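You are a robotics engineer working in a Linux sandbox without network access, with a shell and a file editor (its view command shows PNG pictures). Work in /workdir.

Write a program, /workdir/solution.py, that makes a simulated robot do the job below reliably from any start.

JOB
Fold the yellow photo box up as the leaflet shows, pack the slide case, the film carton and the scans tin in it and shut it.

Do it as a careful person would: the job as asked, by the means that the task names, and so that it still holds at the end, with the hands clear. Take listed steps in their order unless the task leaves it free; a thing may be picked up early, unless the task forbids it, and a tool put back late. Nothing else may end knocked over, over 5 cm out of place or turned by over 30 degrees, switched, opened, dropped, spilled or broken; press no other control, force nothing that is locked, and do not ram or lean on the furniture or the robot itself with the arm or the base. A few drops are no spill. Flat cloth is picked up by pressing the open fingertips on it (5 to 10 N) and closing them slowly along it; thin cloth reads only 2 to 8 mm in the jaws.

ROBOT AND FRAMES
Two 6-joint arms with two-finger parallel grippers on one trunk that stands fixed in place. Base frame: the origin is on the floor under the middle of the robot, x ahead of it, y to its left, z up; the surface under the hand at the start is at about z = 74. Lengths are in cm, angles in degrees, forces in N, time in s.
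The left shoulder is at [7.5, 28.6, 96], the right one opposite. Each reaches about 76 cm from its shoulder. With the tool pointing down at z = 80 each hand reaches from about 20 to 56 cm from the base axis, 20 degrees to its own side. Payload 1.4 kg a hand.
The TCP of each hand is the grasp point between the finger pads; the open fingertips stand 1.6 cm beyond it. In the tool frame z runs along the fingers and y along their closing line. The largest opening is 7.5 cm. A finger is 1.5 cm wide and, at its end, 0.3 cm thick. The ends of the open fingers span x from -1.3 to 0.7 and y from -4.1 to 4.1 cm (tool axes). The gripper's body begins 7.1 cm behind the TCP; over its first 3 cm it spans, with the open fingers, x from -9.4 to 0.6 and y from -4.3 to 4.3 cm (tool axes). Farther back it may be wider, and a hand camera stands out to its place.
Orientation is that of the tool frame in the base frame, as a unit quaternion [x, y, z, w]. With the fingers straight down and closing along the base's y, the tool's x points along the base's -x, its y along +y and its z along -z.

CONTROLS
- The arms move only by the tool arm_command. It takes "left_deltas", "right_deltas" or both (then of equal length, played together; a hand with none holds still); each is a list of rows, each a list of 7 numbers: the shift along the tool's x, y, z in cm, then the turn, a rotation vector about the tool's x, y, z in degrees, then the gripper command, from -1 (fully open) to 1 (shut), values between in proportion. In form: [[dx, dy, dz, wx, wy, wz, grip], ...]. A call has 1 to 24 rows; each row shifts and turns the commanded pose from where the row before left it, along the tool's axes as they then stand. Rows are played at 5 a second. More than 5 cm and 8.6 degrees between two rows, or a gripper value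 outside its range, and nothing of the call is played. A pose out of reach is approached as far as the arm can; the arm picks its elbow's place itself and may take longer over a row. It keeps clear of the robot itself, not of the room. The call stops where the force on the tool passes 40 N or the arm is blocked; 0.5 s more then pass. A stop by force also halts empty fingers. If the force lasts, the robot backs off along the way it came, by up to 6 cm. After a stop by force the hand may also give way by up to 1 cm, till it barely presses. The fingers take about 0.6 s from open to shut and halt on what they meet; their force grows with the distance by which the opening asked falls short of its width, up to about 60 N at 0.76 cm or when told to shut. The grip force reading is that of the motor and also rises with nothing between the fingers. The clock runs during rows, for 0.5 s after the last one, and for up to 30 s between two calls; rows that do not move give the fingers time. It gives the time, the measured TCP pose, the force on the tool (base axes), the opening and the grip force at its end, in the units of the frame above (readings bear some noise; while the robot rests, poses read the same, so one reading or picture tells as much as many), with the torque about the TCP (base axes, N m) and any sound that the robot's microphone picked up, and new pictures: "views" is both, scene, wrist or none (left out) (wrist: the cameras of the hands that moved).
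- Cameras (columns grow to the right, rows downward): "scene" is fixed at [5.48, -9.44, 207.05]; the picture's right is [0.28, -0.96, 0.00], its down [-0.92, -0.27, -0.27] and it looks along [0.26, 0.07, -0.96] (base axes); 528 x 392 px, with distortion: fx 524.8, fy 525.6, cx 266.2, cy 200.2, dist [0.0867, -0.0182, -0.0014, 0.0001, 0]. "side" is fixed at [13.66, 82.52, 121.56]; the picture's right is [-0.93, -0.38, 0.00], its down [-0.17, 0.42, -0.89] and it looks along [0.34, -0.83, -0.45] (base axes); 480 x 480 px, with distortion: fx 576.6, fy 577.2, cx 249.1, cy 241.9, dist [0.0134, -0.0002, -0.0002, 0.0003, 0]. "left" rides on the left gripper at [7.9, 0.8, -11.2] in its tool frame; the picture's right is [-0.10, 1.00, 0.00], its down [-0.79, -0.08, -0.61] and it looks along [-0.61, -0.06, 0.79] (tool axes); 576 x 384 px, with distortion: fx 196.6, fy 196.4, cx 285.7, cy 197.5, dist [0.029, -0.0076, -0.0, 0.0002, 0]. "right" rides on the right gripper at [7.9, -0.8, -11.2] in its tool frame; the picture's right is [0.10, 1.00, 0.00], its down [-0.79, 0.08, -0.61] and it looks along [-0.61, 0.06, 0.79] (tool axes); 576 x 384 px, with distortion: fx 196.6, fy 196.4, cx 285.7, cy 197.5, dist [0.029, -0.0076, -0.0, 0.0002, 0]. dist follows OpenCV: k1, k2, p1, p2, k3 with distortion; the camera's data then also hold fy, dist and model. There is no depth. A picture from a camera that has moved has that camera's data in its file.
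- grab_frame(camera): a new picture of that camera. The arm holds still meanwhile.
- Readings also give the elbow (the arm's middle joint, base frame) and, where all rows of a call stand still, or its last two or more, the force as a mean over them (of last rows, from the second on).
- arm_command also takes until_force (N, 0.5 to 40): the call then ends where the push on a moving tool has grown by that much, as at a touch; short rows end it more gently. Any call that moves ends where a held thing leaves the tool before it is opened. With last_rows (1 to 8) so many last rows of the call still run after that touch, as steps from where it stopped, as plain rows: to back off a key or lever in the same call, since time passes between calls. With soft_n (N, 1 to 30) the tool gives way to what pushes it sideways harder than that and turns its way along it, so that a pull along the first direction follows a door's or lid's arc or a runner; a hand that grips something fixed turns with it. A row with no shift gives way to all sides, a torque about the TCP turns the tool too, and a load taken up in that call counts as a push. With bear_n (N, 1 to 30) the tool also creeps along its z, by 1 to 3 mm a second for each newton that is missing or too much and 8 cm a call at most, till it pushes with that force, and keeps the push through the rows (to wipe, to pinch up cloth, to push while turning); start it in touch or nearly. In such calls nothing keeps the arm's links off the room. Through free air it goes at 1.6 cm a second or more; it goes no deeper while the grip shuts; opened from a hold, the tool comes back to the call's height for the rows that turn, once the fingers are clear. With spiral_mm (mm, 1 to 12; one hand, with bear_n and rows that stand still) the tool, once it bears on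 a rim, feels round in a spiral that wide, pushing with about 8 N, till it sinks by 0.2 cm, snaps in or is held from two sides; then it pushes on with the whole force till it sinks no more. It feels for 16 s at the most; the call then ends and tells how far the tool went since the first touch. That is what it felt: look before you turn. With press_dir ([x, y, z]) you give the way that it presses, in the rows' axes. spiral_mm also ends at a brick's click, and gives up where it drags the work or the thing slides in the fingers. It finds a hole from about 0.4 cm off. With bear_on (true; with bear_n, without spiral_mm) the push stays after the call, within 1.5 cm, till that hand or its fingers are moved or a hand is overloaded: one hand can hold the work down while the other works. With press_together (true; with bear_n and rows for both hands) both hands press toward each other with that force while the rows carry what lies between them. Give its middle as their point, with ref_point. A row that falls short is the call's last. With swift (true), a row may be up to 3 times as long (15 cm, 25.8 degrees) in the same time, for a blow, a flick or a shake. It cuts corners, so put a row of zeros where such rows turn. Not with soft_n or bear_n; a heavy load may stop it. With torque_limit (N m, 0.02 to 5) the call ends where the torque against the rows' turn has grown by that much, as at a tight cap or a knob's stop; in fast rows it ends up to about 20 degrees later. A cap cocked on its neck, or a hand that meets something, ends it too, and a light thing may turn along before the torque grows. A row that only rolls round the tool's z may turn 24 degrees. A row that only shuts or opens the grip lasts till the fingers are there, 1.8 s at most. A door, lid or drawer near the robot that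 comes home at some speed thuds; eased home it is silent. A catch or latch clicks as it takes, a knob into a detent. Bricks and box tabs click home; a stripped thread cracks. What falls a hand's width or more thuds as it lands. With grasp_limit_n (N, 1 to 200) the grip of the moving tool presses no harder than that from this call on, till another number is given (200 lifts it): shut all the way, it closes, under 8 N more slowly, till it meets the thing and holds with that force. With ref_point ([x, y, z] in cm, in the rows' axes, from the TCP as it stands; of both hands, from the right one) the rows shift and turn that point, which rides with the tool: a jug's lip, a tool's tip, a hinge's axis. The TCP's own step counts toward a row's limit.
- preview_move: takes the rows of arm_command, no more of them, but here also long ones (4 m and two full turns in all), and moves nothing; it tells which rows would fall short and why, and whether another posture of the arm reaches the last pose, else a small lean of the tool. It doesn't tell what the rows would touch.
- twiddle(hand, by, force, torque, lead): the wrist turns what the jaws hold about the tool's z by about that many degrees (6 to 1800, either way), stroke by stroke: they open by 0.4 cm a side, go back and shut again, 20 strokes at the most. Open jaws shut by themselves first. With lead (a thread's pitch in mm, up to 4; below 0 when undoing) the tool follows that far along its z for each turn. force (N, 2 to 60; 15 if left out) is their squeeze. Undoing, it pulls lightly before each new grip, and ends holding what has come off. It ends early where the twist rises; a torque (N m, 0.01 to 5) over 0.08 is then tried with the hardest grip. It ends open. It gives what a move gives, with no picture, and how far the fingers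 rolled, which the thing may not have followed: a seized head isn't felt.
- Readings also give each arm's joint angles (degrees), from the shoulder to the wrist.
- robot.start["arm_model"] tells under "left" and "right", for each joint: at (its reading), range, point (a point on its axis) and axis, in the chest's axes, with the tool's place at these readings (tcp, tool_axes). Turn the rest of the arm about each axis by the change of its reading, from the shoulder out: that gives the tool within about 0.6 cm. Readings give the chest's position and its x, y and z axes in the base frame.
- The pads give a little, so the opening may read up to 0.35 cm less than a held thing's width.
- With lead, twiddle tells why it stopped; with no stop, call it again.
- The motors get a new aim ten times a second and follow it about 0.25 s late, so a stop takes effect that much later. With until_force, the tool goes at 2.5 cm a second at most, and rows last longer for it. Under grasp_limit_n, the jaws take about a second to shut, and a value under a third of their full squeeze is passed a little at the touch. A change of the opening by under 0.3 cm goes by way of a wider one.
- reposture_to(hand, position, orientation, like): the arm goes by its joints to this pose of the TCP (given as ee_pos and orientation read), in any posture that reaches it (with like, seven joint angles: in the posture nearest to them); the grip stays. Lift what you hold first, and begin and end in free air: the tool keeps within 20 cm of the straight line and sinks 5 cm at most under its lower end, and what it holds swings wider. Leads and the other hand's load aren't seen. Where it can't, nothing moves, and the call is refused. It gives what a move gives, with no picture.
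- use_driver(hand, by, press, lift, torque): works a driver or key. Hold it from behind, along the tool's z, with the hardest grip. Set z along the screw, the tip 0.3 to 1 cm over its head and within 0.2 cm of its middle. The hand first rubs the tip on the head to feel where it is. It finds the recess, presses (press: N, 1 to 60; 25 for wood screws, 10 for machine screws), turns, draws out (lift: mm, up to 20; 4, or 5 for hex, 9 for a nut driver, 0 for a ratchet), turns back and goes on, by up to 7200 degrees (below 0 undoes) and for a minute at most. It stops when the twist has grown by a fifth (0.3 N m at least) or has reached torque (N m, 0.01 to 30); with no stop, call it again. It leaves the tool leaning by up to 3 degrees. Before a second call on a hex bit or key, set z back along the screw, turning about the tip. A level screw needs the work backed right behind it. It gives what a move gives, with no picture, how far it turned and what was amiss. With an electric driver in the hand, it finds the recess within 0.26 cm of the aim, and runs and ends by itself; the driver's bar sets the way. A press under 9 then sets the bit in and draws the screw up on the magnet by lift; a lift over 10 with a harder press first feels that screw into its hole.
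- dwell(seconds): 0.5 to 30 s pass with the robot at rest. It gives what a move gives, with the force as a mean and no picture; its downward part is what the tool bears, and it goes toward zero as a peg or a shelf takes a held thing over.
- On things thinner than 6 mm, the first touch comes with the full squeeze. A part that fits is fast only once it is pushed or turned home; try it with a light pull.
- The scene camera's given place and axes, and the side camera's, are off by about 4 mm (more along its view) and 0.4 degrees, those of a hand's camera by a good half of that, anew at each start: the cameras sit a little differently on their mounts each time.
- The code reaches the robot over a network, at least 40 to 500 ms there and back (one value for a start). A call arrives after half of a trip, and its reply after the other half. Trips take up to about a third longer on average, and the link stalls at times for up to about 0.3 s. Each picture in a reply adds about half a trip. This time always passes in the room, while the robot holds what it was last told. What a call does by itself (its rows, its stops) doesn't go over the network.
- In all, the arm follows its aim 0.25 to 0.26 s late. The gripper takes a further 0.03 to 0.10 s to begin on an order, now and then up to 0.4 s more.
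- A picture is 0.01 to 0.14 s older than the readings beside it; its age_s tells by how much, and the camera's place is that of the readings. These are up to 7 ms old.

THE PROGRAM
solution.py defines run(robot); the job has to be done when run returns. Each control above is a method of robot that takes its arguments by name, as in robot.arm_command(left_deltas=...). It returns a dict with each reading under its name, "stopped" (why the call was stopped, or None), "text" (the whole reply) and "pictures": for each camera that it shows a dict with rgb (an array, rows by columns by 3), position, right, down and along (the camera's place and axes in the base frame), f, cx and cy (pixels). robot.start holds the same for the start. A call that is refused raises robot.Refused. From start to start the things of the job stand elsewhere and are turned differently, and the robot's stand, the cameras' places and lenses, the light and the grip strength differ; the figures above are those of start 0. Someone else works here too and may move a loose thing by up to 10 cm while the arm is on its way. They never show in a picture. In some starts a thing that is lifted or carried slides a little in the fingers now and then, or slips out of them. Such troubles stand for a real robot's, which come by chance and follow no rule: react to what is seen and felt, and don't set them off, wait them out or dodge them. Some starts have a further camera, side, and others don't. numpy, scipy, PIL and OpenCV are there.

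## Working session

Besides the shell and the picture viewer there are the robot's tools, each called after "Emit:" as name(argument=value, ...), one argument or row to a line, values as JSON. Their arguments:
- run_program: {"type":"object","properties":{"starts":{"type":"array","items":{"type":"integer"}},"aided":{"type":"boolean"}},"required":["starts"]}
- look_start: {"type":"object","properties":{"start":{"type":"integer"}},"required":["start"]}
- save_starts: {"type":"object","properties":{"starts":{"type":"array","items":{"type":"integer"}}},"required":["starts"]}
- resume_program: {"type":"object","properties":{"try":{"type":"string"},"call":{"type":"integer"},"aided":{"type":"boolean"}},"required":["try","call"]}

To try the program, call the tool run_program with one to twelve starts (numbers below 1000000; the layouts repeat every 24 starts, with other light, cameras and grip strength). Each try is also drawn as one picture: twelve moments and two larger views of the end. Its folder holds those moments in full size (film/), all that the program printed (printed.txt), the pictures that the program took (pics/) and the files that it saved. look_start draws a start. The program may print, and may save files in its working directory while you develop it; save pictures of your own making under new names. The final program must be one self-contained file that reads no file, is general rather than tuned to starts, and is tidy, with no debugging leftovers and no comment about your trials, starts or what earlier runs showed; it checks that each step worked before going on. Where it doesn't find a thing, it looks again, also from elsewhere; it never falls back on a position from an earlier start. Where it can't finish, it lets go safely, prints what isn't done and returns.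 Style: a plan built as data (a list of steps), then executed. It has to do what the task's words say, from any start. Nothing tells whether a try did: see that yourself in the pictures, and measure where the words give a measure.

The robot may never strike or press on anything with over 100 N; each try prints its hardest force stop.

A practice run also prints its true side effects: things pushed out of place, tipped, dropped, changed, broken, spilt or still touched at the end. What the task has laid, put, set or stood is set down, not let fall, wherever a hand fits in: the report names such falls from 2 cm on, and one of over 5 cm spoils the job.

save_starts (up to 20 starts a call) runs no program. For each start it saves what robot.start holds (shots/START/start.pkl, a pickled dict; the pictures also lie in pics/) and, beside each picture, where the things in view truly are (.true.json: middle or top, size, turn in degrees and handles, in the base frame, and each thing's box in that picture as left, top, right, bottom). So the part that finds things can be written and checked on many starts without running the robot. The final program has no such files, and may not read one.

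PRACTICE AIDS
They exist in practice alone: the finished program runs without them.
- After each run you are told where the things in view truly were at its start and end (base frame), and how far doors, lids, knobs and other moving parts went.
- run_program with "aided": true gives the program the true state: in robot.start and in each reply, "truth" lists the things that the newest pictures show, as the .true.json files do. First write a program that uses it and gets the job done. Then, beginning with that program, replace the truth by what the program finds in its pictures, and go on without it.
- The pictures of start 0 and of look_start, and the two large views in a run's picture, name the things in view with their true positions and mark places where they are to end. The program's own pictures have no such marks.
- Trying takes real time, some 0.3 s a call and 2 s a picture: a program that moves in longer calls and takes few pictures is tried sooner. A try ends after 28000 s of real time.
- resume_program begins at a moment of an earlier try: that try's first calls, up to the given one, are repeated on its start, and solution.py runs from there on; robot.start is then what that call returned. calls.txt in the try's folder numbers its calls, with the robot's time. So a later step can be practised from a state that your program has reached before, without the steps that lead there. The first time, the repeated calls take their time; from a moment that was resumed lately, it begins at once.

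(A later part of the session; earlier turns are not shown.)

```bash
cd /workdir && cat src/f_plan.py src/g_job.py
```

```text
# ---------------------------------------------------------------- choosing how to stand the hands
DOWN = np.diag([-1.0, 1.0, -1.0])
INNER, MIDDLE, OUTER = -1, 0, 1
LEANS = np.arange(-36, 37, 9)
PARK = {hand: joints_for(hand, np.array([25, 43.0 * s, 97]), DOWN)[0] for hand, s in HANDS.items()}


def grid(*axes):
    return np.stack(np.meshgrid(*axes, indexing='ij'), -1).reshape(-1, len(axes)).astype(float)


class Stroke:
    """Turns ways about a hinge into tool poses.

    A way is (along, out, up, roll, gap, finger): the place of the inner or outer fingertip, or of
    the point between them, from the hinge; how far the wrist leans in over the hinge; the opening.
    A stance is (shift along the hinge, lean along it, extra roll, turn of the tool about its own z).
    """

    def __init__(self, origin, out, hand=None, stance=None):
        self.origin, self.hand, self.stance = np.array([*origin[:2], 0.0]), hand, stance
        self.axes = np.column_stack([np.cross(out, Z), out, Z])
        self.press = np.array([18.0, 21.0])

    def poses(self, box, ways, stance=None):
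        """Tool positions, orientations and the fingertip's places in the room."""
        shift, lean, roll, twist = np.moveaxis((self.stance if stance is None else stance)[..., None], -2, 0)
        ways = np.atleast_2d(ways)
        axes = box[1] @ self.axes
        R = axes @ turn(X, ways[:, 3] + roll) @ turn(Y, lean) @ DOWN
        tips = box[0] + box[1] @ self.origin + (ways[:, :3] + shift[..., None] * X) @ axes.T
        p = tips - apply(R @ turn(Z, (twist + 90) % 180 - 90), TIP * Z + (ways[:, 4] * ways[:, 5] / 2)[:, None] * Y)
        return p, R @ turn(Z, twist), tips

    def way_of(self, box, pose, gap, finger):
        """The way that the tool is at."""
        axes, R = box[1] @ self.axes, pose[1] @ turn(Z, -self.stance[3])
        tip = pose[0] + R @ turn(Z, (self.stance[3] + 90) % 180 - 90) @ [0, gap * finger / 2, TIP]
        tip = (tip - box[0] - box[1] @ self.origin) @ axes - self.stance[0] * X
        closing = R[:, 1] @ axes
        return np.array([*tip, heading(closing[1:]) - self.stance[2], gap, finger])


class Room:
    """What the arms have to keep clear of."""

    def __init__(self, points):
        self.tree = cKDTree(points)

    def gap(self, spheres):
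        near = self.tree.query(spheres, distance_upper_bound=9)[0]
        body = slice(0, len(ARM_SHAPE))
        above = (spheres[..., body, 2] - RADII[body] - TABLE).min(-1)
        return np.minimum(np.minimum((near - RADII).min(-1), above), np.minimum(trunk_gap(spheres) - 0.7, 5))


def posture_costs(hand, p, R, gaps, room):
    """Joints, spheres and a cost for each of several ways through the same number of poses."""
    q, margin = joints_for(hand, p, R)
    margin = margin.min(1)
    cost, spheres = np.full(len(q), np.inf), np.zeros(q.shape[:2] + (len(RADII), 3))
    fit = margin > 7
    if fit.any():
        spheres[fit] = arm_spheres(hand, q[fit], gaps)
        clear = room.gap(spheres[fit]).min(1)
        cost[fit] = np.where(clear > 0.5, (np.maximum(16 - margin[fit], 0) / 5) ** 2 + np.maximum(2 - clear, 0) ** 2, np.inf)
    return spheres, cost


def tip_holds(box, spots):
    """Poses, opening and costs with which the shut fingertips press on one of the spots (x, y, cost)."""
    tilts = np.vstack([[0, 0], grid([14, 26, 36], np.arange(0, 360, 45))])
    options = grid(np.arange(len(spots)), np.arange(len(tilts)), np.arange(0, 360, 30)).astype(int)
    spot, (tilt, way) = spots[options[:, 0]], tilts[options[:, 1]].T
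    R = turn(np.c_[cosd(way), sind(way), 0 * way], tilt) @ turn(Z, options[:, 2]) @ DOWN
    p = box[0] + np.c_[spot[:, :2], np.full(len(spot), CARD)] @ box[1].T - R @ (TIP * Z)
    slant = np.degrees(np.arccos(unit(R @ (TCP + TIP * Z)) @ -Z))
    return p[slant < 38], R[slant < 38], 0.0, (spot[:, 2] + (slant / 22) ** 2 + (tilt / 35) ** 2)[slant < 38]


def ear_holds(box):
    """The same for the slanting edges of the open fingers, laid across both back ears."""
    tilts = np.array([28.0, 33, 38])
    R = box[1] @ turn(X, -tilts) @ turn(Z, 90) @ DOWN
    return box[0] + box[1] @ [0, 7.7, 5.4] - R @ [-3.1, 0, -0.5], R, OPEN, ((tilts - 35) / 8) ** 2


def hold_options(hand, holds, room):
    """The costs, poses and spheres of those holds that the hand can take, the cheapest first."""
    p, R, gap, costs = holds
    spheres, cost = posture_costs(hand, p[:, None], R[:, None], gap, room)
    cost += costs
    order = np.argsort(cost)[:np.isfinite(cost).sum()]
    return cost[order], p[order], R[order], spheres[order, 0]


def choose(p, R, gaps, costs, room, holds=None, hands=HANDS):
    """Picks a hand and one of several ways through poses; holds gives the other hand's options to hold the card.

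    Gives (cost, hand, which way, the working arm's spheres, holding pose).
    """
    best = (np.inf, None, None, None, None)
    for hand in hands:
        spheres, cost = posture_costs(hand, p, R, gaps, room)
        cost += costs
        options = None
        for i in np.argsort(cost)[:14]:
            if cost[i] >= best[0]:
                break
            if holds is None:
                best = (cost[i], hand, i, spheres[i], None)
                break
            options = options or holds(OTHER[hand])
            way_in = joints_for(hand, p[i, 0] + 3 * Z, R[i, 0])[0] - np.outer([9, 20, 34], np.eye(6)[0])
            swept = np.vstack([spheres[i, ::2], arm_spheres(hand, way_in, gaps[0])])
            for first in range(0, min(len(options[0]), 900), 150):
                if cost[i] + options[0][first] >= best[0]:
                    break
                part = slice(first, first + 150)
                clear = arms_gap(options[3][part], swept)
                total = cost[i] + options[0][part] + np.where(clear > 2, np.maximum(4 - clear, 0) ** 2 / 2, np.inf)
                j = total.argmin()
                if total[j] < best[0]:
                    best = (total[j], hand, i, spheres[i], (options[1][first + j], options[2][first + j]))
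    return best


# ---------------------------------------------------------------- the ways of the fingers
def polar(radius, angle, outside=0.0):
    """(out, up) of a point on a panel folded to this angle, or so far outside its middle plane."""
    return np.array([radius * cosd(angle) + outside * sind(angle), CARD / 2 + radius * sind(angle) - outside * cosd(angle)])


def pinch_ways(width, angle, roll):
    """The inner fingertip bears on the card inside the crease; the outer pad takes the panel's edge up.

    Gives the ways from the open set-down to the full roll, and the panel's angle at the end.
    """
    foot = np.clip(width * cosd(angle) + 0.8 - OPEN, max(-0.8 - angle / 13, -3.2), -0.8)
    level = min(angle / 6 - 4, 0)
    rolls = np.linspace(level, roll, 5)
    rise = (width * sind(angle - level) + foot * sind(level) - foot * sind(rolls)) / width
    ahead = np.interp(np.degrees(np.arcsin(np.clip(rise, -1, 1))), [0, 32, 50], [0, 32, 90])
    gaps = np.r_[min(width * cosd(angle) + 1.2 - foot, OPEN), width * cosd(ahead) - foot * cosd(rolls)]
    return np.array([[0, foot, CARD, r, gap, INNER] for r, gap in zip([level, *rolls], gaps)]), roll + ahead[-1]


def sprung_back(angle):
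    """Where a crease comes to rest after it was folded this far."""
    return max(0.58 * angle - 8, 0.4 * angle)


def ear_ways(side, end):
    """The outer pad takes the ear round by its far end, nearly onto the side wall, and lets it back."""
    path = [(4.9, 1.2, 1.5), (4.8, 3.0, 1.5), (4.0, 4.1, 1.6), (2.2, 4.4, 1.8), (0.3, 4.3, 1.8), (-1.7, 3.8, 1.9),
            (-3.2, 2.4, 2.1), (-3.6, 0.6, 2.3), (-2.8, 3.0, 2.4), (0.4, 4.2, 3.0), (1.4, 4.2, 7)]
    outside = polar(5.2, side)[0] + 3.0
    return np.array([[end * 12.2, outside, height, -6, 6.5, OUTER] for height in (7.5, 1.5)] +
                    [[end * (7.33 + beyond), *polar(height, side, -inward), -6, 4.5, OUTER] for beyond, inward, height in path])


def upright_ways():
    """The outer pad nudges a side wall upright."""
    return np.array([[0, out, up, -4, 5.5, OUTER] for out, up in ((3.7, 8), (3.7, 3.9), (-0.1, 3.9), (2, 4.2), (2, 8))])


def front_ways(states):
    """The inner fingertip hooks the inner wall near its edge and takes the three front panels through states.

    A state gives their angles, the fingertip's distance from the inner wall's crease, the roll and the opening.
    Gives the ways and the pushes that the creases need along them.
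    """
    ways, pushes = [], []
    for wall, top, inner, touch, roll, gap in states:
        angle = wall + top + inner
        edge = polar(5.32, wall) + polar(0.67, wall + top) + polar(5.09, angle) - 2 * polar(0, 0)
        lying = max(angle, 105 + roll)
        ways.append([0, *(edge + polar(touch - 5.09, lying, np.interp(angle, [130, 200], [0.45, 0.15])) - polar(0, 0)), roll, gap, INNER])
        pushes.append([0, -2.5 * sind(lying), 2.5 * min(cosd(lying), 0)])
    return np.array(ways), np.array(pushes)


RAISING = [(0, 1, 21, 3.6, -42, 0), (2, 5, 32, 3.6, -42, 0), (8, 9, 40, 3.6, -42, 0), (21, 11, 43, 3.6, -42, 0),
           (45, 11, 44, 3.6, -40, 0), (68, 11, 44, 3.6, -35, 0), (82, 12, 46, 3.6, -30, 0)]
ROLLING = [(48, 2, 24, 3.4, -35, 6), (68, 9, 38, 3.5, -32, 6), (86, 12, 46, 3.6, -26, 6), (90, 17, 66, 3.6, -17, 6),
           (90, 22, 92, 3.6, -8, 5.4), (90, 28, 116, 3.7, -3, 3.9), (90, 48, 120, 3.9, 0, 2.4)]


WALL, LID = 5.3, 14.25


def flap_ways(flap):
    """The jaws take the upright flap and lift the lid and the back wall by it."""
    ways = []
    for angle, roll, height in ((0, 0, 7.5), (0, 0, 2.2), (12, 7, 2.2), (25, 16, 2.2), (38, 26, 2.2), (24, 12, 2.2), (20, 5, 7)):
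        ways.append([0, *(polar(WALL + LID, angle) + polar(height, flap + roll) - polar(0, 0)), roll, 3.5, MIDDLE])
    return np.array(ways)


def back_ways(start):
    """The shut fingertips get behind the lid's far end and take it, with the back wall, upright."""
    ways = []
    for angle in np.r_[start, np.linspace(start, 92, 6)]:
        roll = np.interp(angle, [45, 92], [-42, -14])
        lying = min(75 + roll + 30, 90)
        ways.append([0, *(polar(WALL + LID, angle, 0.3) - 2.2 * np.array([cosd(max(lying, angle)), sind(max(lying, angle))])), roll, 0, MIDDLE])
    ways = np.array(ways)
    ways[0, 1] += 2.5
    ways[2:, 1] -= 0.5
    return np.vstack([ways[0] + [0, 0, 5, 0, 0, 0], ways])


def lid_ways():
    """The shut fingertips take the lid from upright down onto the box."""
    return np.array([[0, *(polar(12, 90 + angle, 0.4) + [0, WALL]), np.interp(angle, [0, 60], [-14, 0]), 0, MIDDLE]
                     for angle in (15, 30, 45, 55, 65, 72, 78, 84, 90)])
# ---------------------------------------------------------------- the job
class Job:
    def __init__(self, robot):
        self.robot = robot
        self.belief = Belief(robot.start)
        self.arms = Arms(robot, self.belief)
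        self.leaflet, self.things, self.holding = None, {}, None

    # ----- looking
    def view(self, name):
        view = View(name, self.robot.grab_frame(camera=name)['pictures'][name], self.belief.mounts[name])
        self.belief.expect((name, 'play'), 0)
        view.eye, view.axes = self.belief.camera(view)
        for hand in HANDS:
            view.hide(self.arms.spheres(hand), RADII + (0.6 if hand == name else 1.5))
            if hand != name:
                pivots = chain(hand, self.arms.joints(hand))[0]
                view.hide(np.vstack([np.linspace(pivots[i], pivots[i + 1], 7) for i in (1, 2)]), np.full(14, 6.5))
        return view

    def look(self, name, *hinges):
        """Brings the estimate of the box up to date from one camera; the named hinges may be anywhere."""
        view = self.view(name)
        if not self.belief.fit(view, hinges):
            place, _ = find_box([view], self.belief.angles(), self.belief['box'], (12.5, 12.5, 32))
            self.belief.expect('box', place, [1.2, 1.2, 4])
            if not self.belief.fit(view, hinges):
                raise Failed('the box is not where it was')
        return view

    def room(self, skip=()):
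        p, R = self.belief.box()
        poses = panel_poses(self.belief.angles())
        names = [name for name in PANELS if name == 'base' or name not in skip]
        card = np.vstack([card_points(poses, part, names) for part in ('face', 'rim')])
        leaflet = leaflet_face(np.linspace(-22, 22, 30)[:, None], np.linspace(0, 1.03, 20)) - X
        points = [p + card[card[:, 2] > 0.9] @ R.T, leaflet @ turn(Z, self.leaflet[2]).T + [*self.leaflet[:2], TABLE]]
        return Room(np.vstack(points + [thing.points() for thing in self.things.values()]))

    # ----- getting about
    def travel(self, hand, q):
        """Takes the arm to a posture, by a detour where the straight way is not clear."""
        room, other, start = self.room(), self.arms.spheres(OTHER[hand]), self.arms.joints(hand)

        def raised(joints, height):
            p, R = tool_pose(hand, joints)
            return joints_for(hand, p + height * Z, R)[0]

        def clearance(route):
            ways = np.vstack([np.linspace(a, b, 12) for a, b in zip(route, route[1:])])
            spheres = arm_spheres(hand, joints_for(hand, *self.belief.true_pose(hand, ways))[0], self.arms.gap(hand))
            gaps = np.minimum(np.minimum(room.gap(spheres), arms_gap(spheres, other) - 1), spheres[..., 2].min(1) - TABLE - 1)
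            return (gaps - np.minimum(np.interp(np.arange(len(gaps)), [0, 4, len(gaps) - 5, len(gaps) - 1],
                                                [gaps[0] - 0.3, 2, 2, gaps[-1] - 0.3]), 2)).min()

        ups = [(raised(start, height), raised(q, height)) for height in (5, 10)]
        detours = [[]] + [way for a, b in ups for way in ([(a + b) / 2], [a], [b], [a, b])] + [[PARK[hand]], [ups[0][0], PARK[hand], ups[0][1]]]
        routes = [[start, *detour, q] for detour in detours if all(joints_for(hand, *tool_pose(hand, v))[1] > 1 for v in detour)]
        for posture in max(routes, key=lambda route: min(clearance(route), 0) - 0.01 * len(route))[1:]:
            self.arms.swing(hand, posture)

    def go(self, hand, p, R):
        self.belief.expect((hand, 'play'), 0)
        self.travel(hand, self.belief.reading_for(hand, p, R))

    def park(self, hand):
        if abs(self.arms.joints(hand) - PARK[hand]).max() > 5:
            self.travel(hand, PARK[hand])

    def make_way(self, hand, spheres):
        """Parks the hand if it is near where the other arm is going to be."""
        if arms_gap(self.arms.spheres(hand), spheres) < 6:
            self.park(hand)

    def hold(self, hand, p, R, gap):
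        """Pins the card to the table."""
        self.make_way(OTHER[hand], arm_spheres(hand, joints_for(hand, p + np.outer([0, 7], Z), R)[0], gap))
        self.arms.grip(hand, gap, grasp_limit_n=20)
        self.go(hand, p + 7 * Z, R)
        if gap:
            self.look(hand)
            self.arms.settle(hand, p + 2 * Z, R)
        self.arms.follow(hand, [p + Z, p], [R, R], speed=12)
        self.holding = hand
        if self.arms.bear(hand, 17):
            raise Failed('could not hold the card down')

    def let_go(self):
        if self.holding:
            hand, self.holding = self.holding, None
            self.arms.shift(hand, 9 * Z, speed=15)

    def take_stance(self, stroke, ways, stances, skip, holds=None):
        """Plans a stroke, lets the other hand take one of the holds and brings the working hand over its start."""
        box, room = self.belief.box(), self.room(skip)
        task = *stroke.poses(box, ways, stances)[:2], ways[:, 4], ((stances[:, :3] / [5, 22, 14]) ** 2).sum(1), room
        cost, hold = np.inf, None
        if self.holding and holds and norm(holds[0] - self.arms.pose(self.holding)[0]).min() < 2:
            held = np.zeros(1), [None], [None], self.arms.spheres(self.holding)[None]
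            cost, hand, i, spheres, _ = choose(*task, lambda hand: held, [OTHER[self.holding]])
        if cost > 3:
            self.let_go()
            room = self.room(['left back ear', 'right back ear'] if holds and holds[2] else ())
            cost, hand, i, spheres, hold = choose(*task, holds and (lambda hand: hold_options(hand, holds, room)))
        if hand is None:
            raise Failed('out of reach')
        stroke.hand, stroke.stance = hand, stances[i]
        if hold:
            self.hold(OTHER[hand], *hold, holds[2])
        elif not self.holding:
            self.make_way(OTHER[hand], spheres)
        p, R, _ = stroke.poses(self.belief.box(), ways[0])
        self.go(hand, p[0], R[0])
        self.arms.grip(hand, ways[0, 4], rows=3, grasp_limit_n=30)
        self.look(hand)

    def tip(self, hand):
        """The point between the fingertips, in the box frame."""
        (p, R), box = self.arms.pose(hand), self.belief.box()
        return (p + R @ (TIP * Z) - box[0]) @ box[1]

    def trace(self, stroke, ways, pushes=None, gaps=None, **options):
        """Takes the fingers through ways; pushes are (along, out, up) in N."""
        box, ways = self.belief.box(), np.atleast_2d(ways)
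        p, R, tips = stroke.poses(box, ways)
        if pushes is not None:
            pushes = np.broadcast_to(pushes, tips.shape) @ (box[1] @ stroke.axes).T
        return self.arms.follow(stroke.hand, p, R, ways[:, 4] if gaps is None else gaps, pushes, tips, **options)

    def approach(self, stroke, way):
        p, R, _ = stroke.poses(self.belief.box(), way)
        self.arms.settle(stroke.hand, p[0], R[0], way[4])

    def way(self, stroke, finger):
        return stroke.way_of(self.belief.box(), self.arms.pose(stroke.hand), self.arms.gap(stroke.hand), finger)

    # ----- folding
    def rise(self, name):
        """The angle of a panel; the narrow wall top counts as one with the inner wall."""
        return self.belief[name][0] + (name == 'wall top') * self.belief['inner wall'][0]

    def fold(self, name, enough, beyond=0.8):
        """Folds a flat panel up with one hand, pinch by pinch, until it rests at the angle that is enough."""
        panel = PANELS[name]
        stroke = Stroke(panel.hinge, panel.out)
        first, last = pinch_ways(span(name), 0, 45)[0], pinch_ways(span(name), min(enough, 50), 45)[0]
        ways = np.vstack([first[0] + [0, 0, 7, 0, 0, 0], first[[0, 3, 5]], last[[0, 3, 5]]])
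        self.take_stance(stroke, ways, grid([-1.5, 0, 1.5], LEANS, [0], [0, 180]), family(name))
        for _ in range(12):
            if self.rise(name) > enough:
                return self.trace(stroke, self.way(stroke, INNER) + [0, 0, 6, 0, 0, 0])
            self.pinch(stroke, name, beyond)
        raise Failed(f'the {name} does not stay up')

    def pinch(self, stroke, name, beyond):
        """Takes a panel as far over as one pinch and one roll of the hand will, and looks where it stays."""
        angle = self.rise(name)
        ways, reached = pinch_ways(span(name), angle, 45 if angle > 4 else 28)
        self.trace(stroke, ways[0] + [0, 0, 1, 0, 0, 0])
        self.trace(stroke, ways[0], [0, 0, -7], speed=3, rest=1)
        shut = max(-ways[0, 1] * cosd(45) - beyond, 0.5)
        ways[:, 2] = self.way(stroke, INNER)[2]
        stopped = self.trace(stroke, ways[1], [0, 0, -stroke.press[0]], gaps=shut, rest=3, grasp_limit_n=14 if angle < 4 else 10)
        stroke.press += -6 if stopped else 0.6 * np.clip(21 - self.arms.force(stroke.hand)[2], -8, 5)
        if not stopped:
            ways[:, :2] = self.way(stroke, INNER)[:2]
            pushes = np.linspace([0, 0, -stroke.press[0]], [0, -4 * (angle > 45), -stroke.press[1]], 5)[1:]
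            stopped = self.trace(stroke, ways[2:], pushes, gaps=shut, spin=22, rest=3 if angle > 18 else 0)
            stroke.press[1] += -6 if stopped else 0.6 * np.clip(21 - self.arms.force(stroke.hand)[2], -8, 5)
        if angle > 55 and not stopped:
            self.arms.wait(12)
        way = self.way(stroke, INNER)
        way[4] = OPEN
        self.trace(stroke, [way, [0, way[1], 1.2, 25, OPEN, INNER], [0, way[1], 2.5, 0, OPEN, INNER]], rest=1)
        self.belief.loosen('box', [0.6, 0.6, 2])
        self.belief.expect(name, max(sprung_back(reached), angle), 8)
        if 'side' in name and angle > 45:
            for ear in family(name)[1:]:
                self.belief.expect(ear, -7, 6)
        self.look(stroke.hand, name)

    def tuck(self, name):
        """Turns an ear in, nearly onto its side wall, so that it springs back to a right angle."""
        side = PANELS[name].parent
        stroke, end = Stroke(PANELS[side].hinge, PANELS[side].out), PANELS[name].out @ PANELS[side].axis
        spots = np.c_[grid([-4.5, 0, 4.5], [2, 5, 10]), np.tile([0, 0, 0.8], 3)] * [1, -PANELS[name].out[1], 1]
        stances = grid([0], [-14, 0, 14], [-6, 0], 90 - 90 * end + np.arange(-45, 46, 15))
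        stances = stances[abs(sind(stances[:, 3])) < 0.6]
        for _ in range(3):
            self.take_stance(stroke, ear_ways(self.belief[side][0], end), stances, [name, side], tip_holds(self.belief.box(), spots))
            ways = ear_ways(self.belief[side][0], end)
            self.trace(stroke, ways[:2])
            self.trace(stroke, ways[2:10], speed=7, rest=8)
            self.trace(stroke, ways[10:], rest=1)
            self.belief.loosen('box', [0.5, 0.5, 2])
            self.belief.expect(side, 72, 6)
            self.belief.expect(name, 85, 8)
            self.look(stroke.hand, name)
            if self.belief[name][0] > 68:
                return
        raise Failed(f'the {name} does not stay in')

    def nudge(self, side):
        """Sets a side wall as upright as its crease will leave it."""
        stroke, ways = Stroke(PANELS[side].hinge, PANELS[side].out), upright_ways()
        spots = np.c_[grid([-4.5, 0, 4.5], [-4, 0, 4, 10]), np.tile([0, 0, 0, 0.5], 3)]
        self.take_stance(stroke, ways, grid([-3, 0, 3], LEANS, [-8, 0], [0, 180]), family(side), tip_holds(self.belief.box(), spots))
        self.trace(stroke, ways[:3], rest=3)
        self.trace(stroke, ways[3:])
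        self.belief.expect(side, 84, 3)

    def carry(self, place):
        """Takes the box by a raised side wall and slides it to a place (x, y, yaw)."""
        self.let_go()
        places = np.linspace(self.belief['box'], place, 5)
        boxes = [(np.array([x, y, TABLE]), turn(Z, yaw)) for x, y, yaw in places]
        stances, options = grid([-4, 0, 4], LEANS, [-15, -5, 5], [0, 180]), []
        for side in ('left side', 'right side'):
            if self.belief[side][0] > 45:
                stroke = Stroke(PANELS[side].hinge, PANELS[side].out)
                middle = polar(3.0, self.belief[side][0])
                ways = np.array([[0, middle[0], height, 0, 4.5, MIDDLE] for height in (7.5, middle[1])])
                poses = [stroke.poses(boxes[0], ways, stances)] + [stroke.poses(box, ways[1], stances) for box in boxes[1:]]
                p, R = (np.concatenate([pose[k] for pose in poses], 1) for k in (0, 1))
                costs = (((stances[:, :3] + [0, 0, 5]) / [5, 22, 14]) ** 2).sum(1)
                options.append((*choose(p, R, np.full(p.shape[1], 4.5), costs, self.room(PANELS)), stroke, ways))
        cost, hand, i, spheres, _, stroke, ways = min(options, key=lambda option: option[0])
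        if hand is None:
            raise Failed('the box cannot be moved')
        stroke.hand, stroke.stance = hand, stances[i]
        self.make_way(OTHER[hand], spheres)
        p, R, _ = stroke.poses(self.belief.box(), ways[0])
        self.go(hand, p[0], R[0])
        self.arms.grip(hand, 4.5, rows=3)
        self.look(hand)
        self.trace(stroke, ways[1])
        self.arms.grip(hand, 0.0, rows=4, grasp_limit_n=12)
        p, R = zip(*(stroke.poses(box, ways[1])[:2] for box in boxes[1:]))
        self.arms.follow(hand, np.array(p), np.array(R), speed=10, spin=25, rest=1)
        self.belief.expect('box', place, [0.8, 0.8, 3])
        self.trace(stroke, ways[::-1], rest=1)
        self.look(hand)

    def raise_front(self):
        """Hooks the lifted edge of the inner wall and takes the front wall upright."""
        stroke, (ways, pushes) = Stroke(PANELS['front wall'].hinge, PANELS['front wall'].out), front_ways(RAISING)
        before = np.array([[0, 13.0, height, -42, 0, INNER] for height in (6, 0.8)])
        spots = np.c_[grid([-4.5, 0, 4.5], [0, 4]), [0.4, 0.6, 0, 0.2, 0.4, 0.6]]
        self.take_stance(stroke, np.vstack([before, ways]), grid([-1.5, 0, 1.5], LEANS, [-8, 0, 8], [0, 180]),
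                         family('front wall'), tip_holds(self.belief.box(), spots))
        self.approach(stroke, before[1])
        self.trace(stroke, ways, pushes, speed=5, rest=8)
        self.trace(stroke, [ways[-2], ways[-3] + [0, 2, 1, 0, 0, 0], ways[-3] + [0, 4, 4, 10, 0, 0]], rest=1)
        self.belief.loosen('box', [0.4, 0.4, 1.5])
        self.belief.expect('front wall', 48, 6)
        self.belief.expect('inner wall', 25, 5)
        self.look(stroke.hand, 'front wall')

    def roll_front(self):
        """Rolls the wall top and the inner wall over the ears and presses the tabs home."""
        stroke, (ways, pushes) = Stroke(PANELS['front wall'].hinge, PANELS['front wall'].out), front_ways(ROLLING)
        before = ways[0] + [[0, 2.5, 3, 0, 0, 0], [0, 2, 0, 0, 0, 0]]
        skip = family('front wall') + ['left front ear', 'right front ear']
        self.take_stance(stroke, np.vstack([before, ways]), grid([-1.5, 0, 1.5], LEANS, [-8, 0, 8], [0, 180]), skip, ear_holds(self.belief.box()))
        self.approach(stroke, before[1])
        for way, push in zip(ways, pushes):
            self.trace(stroke, way, push, speed=4)
        self.arms.grip(stroke.hand, 0.0, rows=5, grasp_limit_n=30)
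        self.arms.shift(stroke.hand, -0.6 * Z, speed=1)
        self.arms.grip(stroke.hand, 4.0, rows=2)
        self.trace(stroke, [0, -0.3, 8.0, 0, 4, MIDDLE])
        self.let_go()
        self.belief.loosen('box', [0.4, 0.4, 1.5])
        for name in skip + ['left side', 'right side']:
            self.belief.expect(name, 90, 3)

    def raise_back(self):
        """Lifts the lid by its flap, then pushes it and the back wall upright."""
        wall = PANELS['back wall']
        stroke, skip = Stroke(wall.hinge, wall.out), family('back wall')
        spots = np.c_[grid([-3, 0, 3], [-3, -1, 1]), np.tile([0, 0.1, 0.2], 3)]
        self.take_stance(stroke, flap_ways(self.belief['flap'][0]), grid([-3, 0, 3], LEANS, [-8, 0], [0, 180]), skip, tip_holds(self.belief.box(), spots))
        ways = flap_ways(self.belief['flap'][0])
        self.trace(stroke, ways[1])
        self.arms.grip(stroke.hand, 0.0, rows=4, grasp_limit_n=10)
        self.trace(stroke, ways[2:5], gaps=0.0)
        self.trace(stroke, ways[5], gaps=0.0)
        self.trace(stroke, ways[5:], rest=1)
        self.belief.expect('back wall', 14, 6)
        self.look(stroke.hand, 'back wall')
        self.take_stance(stroke, back_ways(self.belief['back wall'][0]), grid([-3, 0, 3], LEANS, [-8, 0, 8], [0, 180]), skip, tip_holds(self.belief.box(), spots))
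        ways = back_ways(self.belief['back wall'][0])
        for part in (ways[1:3], ways[3:5], ways[5:]):
            self.trace(stroke, part)
        self.arms.wait(8)
        self.trace(stroke, [ways[-2], ways[-3], ways[-3] + [0, 5, 1, 0, 0, 0]])
        self.belief.expect('back wall', 55, 6)
        self.look(stroke.hand, 'back wall')
        self.let_go()

    def shut(self):
        wall = PANELS['back wall']
        stroke, skip = Stroke(wall.hinge, wall.out), family('back wall')
        spots = np.array([[0, -8.6, 0]])
        ways = np.vstack([back_ways(self.belief['back wall'][0])[1:], lid_ways()])
        self.take_stance(stroke, ways, grid([-1.5, 0, 1.5], LEANS, [-8, 0, 8], [0, 180]), skip, tip_holds(self.belief.box(), spots))
        self.trace(stroke, ways[:7])
        for way in ways[7:]:
            self.trace(stroke, way)
        self.arms.wait(12)
        self.trace(stroke, ways[-1] + [0, 0, 3, 0, 0, 0])
        self.trace(stroke, ways[-1] + [0, 0, 12, 0, 0, 0])
        self.let_go()
```

```bash
cd /workdir && cat dev/aid.py dev/ang.py dev/x2.py dev/x3.py lg.sh lf.sh; cat dry.py
```

```text
class DevThing:
    def __init__(s,t): s.t=t
    def points(s):
        t=s.t; return grid(*[np.linspace(-v/2,v/2,5) for v in t['size']])@turn(Z,t['yaw']).T+t['centre']
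def devjob(robot):
    tap=Tap(robot); 
    if STATE is not None:
        import base64,zlib
        st=min((pickle.loads(zlib.decompress(base64.b64decode(v))) for v in STATE),key=lambda st:norm(st['arms']['aim']['left'][0]-tap.start.get('left_ee_pos',tap.start['pictures'].get('left',{}).get('position',0)))+norm(st['arms']['aim']['right'][0]-tap.start.get('right_ee_pos',0))); tap.n=st['n']; tap.T={**st['T'],**tap.T}
        job=Job.__new__(Job); job.__dict__.update(st['job']); job.robot=tap; job.belief=Belief.__new__(Belief); job.belief.__dict__.update(st['belief'])
        job.arms=Arms.__new__(Arms); job.arms.__dict__.update(st['arms'],robot=tap,belief=job.belief,reading=tap.start if 'left_ee_pos' in tap.start else tap.dwell(seconds=.5)); job.things={}
        for n,t in st['things'].items():
            K=DevThing if 't' in t else Thing; job.things[n]=K.__new__(K); job.things[n].__dict__.update(t)
    else: job=Job(tap)
    job.stroke=None
    def hook(name,k,r):
        B=job.belief; txt=''
        if 'left_ee_pos' in r:
            h=k.get('hand') or ('left' if 'left_deltas' in k else 'right' if 'right_deltas' in k else job.stroke.hand if job.stroke else 'left'); p,R=B.box()
            q=joints_for(h,np.array(r[h+'_ee_pos']),Rotation.from_quat(r[h+'_orientation']).as_matrix())[0]; P,Q=B.true_pose(h,q); g=r[h+'_finger_gap']; F=np.array(r[h+'_contact_force'])@R; s=job.stroke
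            if name=='reposture_to' and not r['stopped']: return
            if s is not None and s.hand==h: a=s.way_of((p,R),(P,Q),g,-1); b=s.way_of((p,R),(P,Q),g,1); txt=f'a{a[0]:.1f} I{f1(a[1:3])} O{f1(b[1:3])} r{a[3]:.0f} F{f1(F@s.axes)}'
            else: txt=f2((P+Q@[0,0,TIP]-p)@R)+' F'+f1(F)
            txt=h[0]+' '+txt+f' g{g:.1f}'+(f" {r[h+'_grip_force']:.0f}N" if r[h+'_grip_force']>2 else '')
            extra=[l for l in r['text'].split('\n') if not l.startswith(('left_','right_','time_s','chest','left joints','right joints','stops so far')) and 'as much as was asked' not in l]
            if extra and ('bear_n' not in k or r['stopped']): txt+=' !'+' | '.join(extra)[:200]
            log(tap.n,txt,tap.changes())
    tap.hook=hook
    return tap,job
PLAN=[]
def _wrap():
    ts,lk,ft=Job.take_stance,Job.look,Belief.fit
    def take_stance(s,stroke,*a,**k):
        s.stroke=stroke
        try: return ts(s,stroke,*a,**k)
        finally: log('  plan',*PLAN,stroke.hand,stroke.stance,s.holding and f1(s.tip(s.holding))); PLAN.clear()
    ch=choose
    def choose2(*a,**k):
        t=_time.time(); r=ch(*a,**k); PLAN.append('%.1f/%.1fs'%(r[0],_time.time()-t)); return r
    globals()['choose']=choose2
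    def look(s,name,*hs):
        B=s.belief; pickle.dump((B.__dict__,hs,{h:(s.arms.joints(h),s.arms.gap(h)) for h in HANDS},name),open(f'prior_{s.robot.n+1}.pkl','wb')); b0=B['box'].copy(); a0=B.angles(); v=lk(s,name,*hs); T=s.robot.T; a=B.angles()
        log(s.robot.n,'look',name,'moved',f1(B['box']-b0),'play',f1(B[name,'play']),sum(v[0] for v in B.seen.values()),*[f"{SHORT[n]}:{a0[n]:.0f}>{a[n]:.0f}({T[n]['now']:.0f})" for n in a if n in T and (abs(a[n]-T[n]['now'])>2.5 or abs(a[n]-a0[n])>2)],s.robot.changes())
        pickle.dump((B.x,B.cov,T),open(f'belief_{s.robot.n}.pkl','wb'))
        if AID:
            for n in a:
                if n in T: B.expect(n,T[n]['now'],1)
        return v
    Job.take_stance,Job.look=take_stance,look
_wrap(); AID=True
def dump(job,tag):
    st=dict(belief=job.belief.__dict__,arms={k:v for k,v in job.arms.__dict__.items() if k not in('robot','belief','reading')},job={k:v for k,v in job.__dict__.items() if k not in('robot','belief','arms','things','stroke','ex')},things={n:t.__dict__ for n,t in job.things.items()},T=job.robot.T,n=job.robot.n)
    open(f'state_{job.robot.n}_{tag.replace(" ","_")}.pkl','wb').write(pickle.dumps(st)); job.robot.save()
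def devsurvey(job):
    tap=job.robot
    for h in HANDS: job.arms.swing(h,PARK[h])
    v=job.view('scene'); place,sc=find_box([v],job.belief.angles(),(40,10,0),(22,30,56)); job.belief.expect('box',place,[1,1,2]); job.look('scene'); job.leaflet,s2=find_leaflet([v]); log('box',job.belief['box'],sc,'leaflet',job.leaflet,s2)
    job.things={n:DevThing(tap.T[n]) for n in ('slide case','film carton','scans tin') if n in tap.T}
def devrun(job,steps):
    import traceback
    tap=job.robot
    try:
        for st in steps:
            log('==',*st,'t=',job.arms.reading['time_s']); getattr(job,st[0])(*st[1:]); job.stroke=None
            if AID:
                for n in HINGES:
                    if n in tap.T: job.belief.expect(n,tap.T[n]['now'],3)
            dump(job,'_'.join(map(str,st)))
    except Exception: log(traceback.format_exc()[-900:])
    finally: tap.save()
STATE=None
def ang(tap,tag=''):
    T=tap.T; f,w,i=[T[n]['now'] for n in ('front wall','wall top','inner wall')]
    e=polar(5.32,f)+polar(.67,f+w)+polar(5.39,f+w+i)-2*polar(0,0)
    log('      ',tag,f'FW {f:.1f} WT {w:.1f} IW {i:.1f} tab y {-7.65-e[0]:.2f} z {e[1]:.2f}',*[f"{SHORT[n]} {T[n]['now']:.1f}" for n in ('left front ear','right front ear','left side','right side')])
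def run(robot):
    tap,job=devjob(robot); devsurvey(job)
    devrun(job,[('fold','left side',79),('fold','right side',79),('carry',(38,5,0)),('fold','inner wall',14),('tuck','left back ear'),('tuck','right back ear'),('tuck','left front ear'),('tuck','right front ear'),('raise_front',),('nudge','left side'),('nudge','right side'),('roll_front',)])
    tap.grab_frame(camera='right'); tap.grab_frame(camera='scene')
def run(robot):
    tap,job=devjob(robot); self=job; A=job.arms
    stroke, (ways, pushes) = Stroke(PANELS['front wall'].hinge, PANELS['front wall'].out), front_ways(ROLLING)
    before = ways[0] + [[0, 2.5, 3, 0, 0, 0], [0, 2, 0, 0, 0, 0]]
    skip = family('front wall') + ['left front ear', 'right front ear']
    self.take_stance(stroke, np.vstack([before, ways]), grid([-1.5, 0, 1.5], LEANS, [-8, 0, 8], [0, 180]), skip, ear_holds(self.belief.box()))
    self.approach(stroke, before[1])
    self.trace(stroke, ways[:5], pushes[:5], speed=4); ang(tap)
    h=stroke.hand
    self.trace(stroke,[0,-3.5,4.2,-5,4.2,INNER],[0,1,-4],speed=4,grasp_limit_n=20); ang(tap,'4.2')
    self.let_go(); ang(tap,'let go')
    for o,z,g in ((-3.5,3.0,3.7),(-3.1,2.05,3.2),(-2.3,1.2,2.4)):
        for _ in range(3):
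            if not self.trace(stroke,[0,o,z,0,g,INNER],[0,0,-3],speed=3): break
        ang(tap,f'gap {g}')
    self.trace(stroke,[0,-.3,1.4,3,2.4,MIDDLE],gaps=0.0,rest=4,grasp_limit_n=35); ang(tap,'squeezed')
    A.grip(h,0.0,rows=3); ang(tap,'squeezed')
    w=self.way(stroke,INNER)
    self.trace(stroke,[w[0],w[1],w[2]-.2,10,1.6,INNER],[0,3,-8],gaps=0.0,spin=10,rest=2); ang(tap,'shear')
    A.send(h,[[0.0]*6+[A.grip_value(g)] for g in np.linspace(.9,2.3,10)]); A.opening[h]=2.3; ang(tap,'open')
    A.grip(h,6.0,rows=3); ang(tap,'open')
    w=self.way(stroke,MIDDLE)
    self.trace(stroke,[0,w[1],8,0,6,MIDDLE],rest=1); ang(tap,'up')
    if tap.T['front wall']['now']<80: return tap.save()
    self.belief.loosen('box',[.5,1,2])
    for n,a in (('front wall',90),('wall top',73),('inner wall',106),('left side',88),('right side',88),('left front ear',90),('right front ear',90)): self.belief.expect(n,a,1)
    self.belief.expect('left back ear',95,2); self.belief.expect('right back ear',86,2); self.look(h)
    self.trace(stroke,[0,-.55,7,0,0,MIDDLE],rest=2); self.approach(stroke,np.array([0,-.55,6.4,0,0,MIDDLE]))
    for F in (5,10,16,22,28):
        self.trace(stroke,[0,-.55,5.6,0,0,MIDDLE],[0,0,-F],speed=2,rest=2); ang(tap,f'press {F}')
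    A.wait(5); ang(tap,'wait')
    A.shift(h,4*Z); ang(tap,'up')
    A.wait(10); ang(tap,'wait')
    tap.grab_frame(camera='right')
    tap.save()
#!/bin/bash
# lg.sh [run glob] : log of a run (default: last)
d=$(ls -d runs/*$1*|tail -1); cat $d/log.txt | cut -c1-${W:-200}; tail -n ${P:-4} $d/printed.txt
#!/bin/bash
./lg.sh $1 | grep -v -E "^[0-9]+ [lr] .*(g[0-9.]+|N) $" | grep -v -E '^ +(File|~|\^|log\(|try:|raise|self\.|B=s)'
# kinematic dry run of solution.py: dry.py START (pictures are the start's, fits are skipped)
import sys,os,runpy,copy
from tr import *
src=open('solution.py').read(); i=int(sys.argv[1]); st=L(i); st['truth']=list(truth(i).values()); TR=truth(i)
os.makedirs('/tmp/dry',exist_ok=True); os.chdir('/tmp/dry'); exec(src)
class Mock:
    Refused=RuntimeError
    def __init__(s): s.start=st; s.s={k:v for k,v in st.items()}; s.s['text']=''; s.s['stopped']=None
    def out(s): return dict(s.s)
    def arm_command(s,left_deltas=None,right_deltas=None,**k):
        for h,rows in (('left',left_deltas),('right',right_deltas)):
            if not rows: continue
            assert len(rows)<=24
            p=np.array(s.s[h+'_ee_pos']);R=Rotation.from_quat(s.s[h+'_orientation']).as_matrix()
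            for r in rows:
                assert norm(np.array(r[:3]))<=5 and norm(np.array(r[3:6]))<=8.6 and abs(r[6])<=1 and all(type(v)==float for v in r),r
                p=p+R@r[:3];R=R@turn(r[3:6])
            s.reposture_to(h,p,Rotation.from_matrix(R).as_quat()); s.s[h+'_finger_gap']=max((1-r[6])*3.75,5 if k.get('grasp_limit_n')==14 else 0); s.s['time_s']+=.5+.2*len(rows)
        return s.out()
    def reposture_to(s,hand,position,orientation):
        s.s[hand+'_ee_pos']=list(position); s.s[hand+'_orientation']=list(orientation); return s.out()
    def grab_frame(s,camera): return s.out()
    def dwell(s,seconds): return s.out()
def fit(s,v,h=()): s.seen={}; return 1
Belief.fit=fit; AID=False; Job.look=lambda s,n,*h:[s.belief.expect(k,s.belief[k][0]+(15 if s.belief[k][0]>60 and 'wall' not in k and 'ear' not in k else 0)) for k in h]; dump=lambda *a:0
try: run(Mock()); print('dry ok'); os.system('grep -E "plan|==|Error|Failed" log.txt | cut -c1-100 | tail -%s'%(sys.argv[2] if len(sys.argv)>2 else 2))
except Exception as e:
    import traceback; print(open('log.txt').read()[-300:]); print(''.join(traceback.format_exc().splitlines(True)[-12:]))
```

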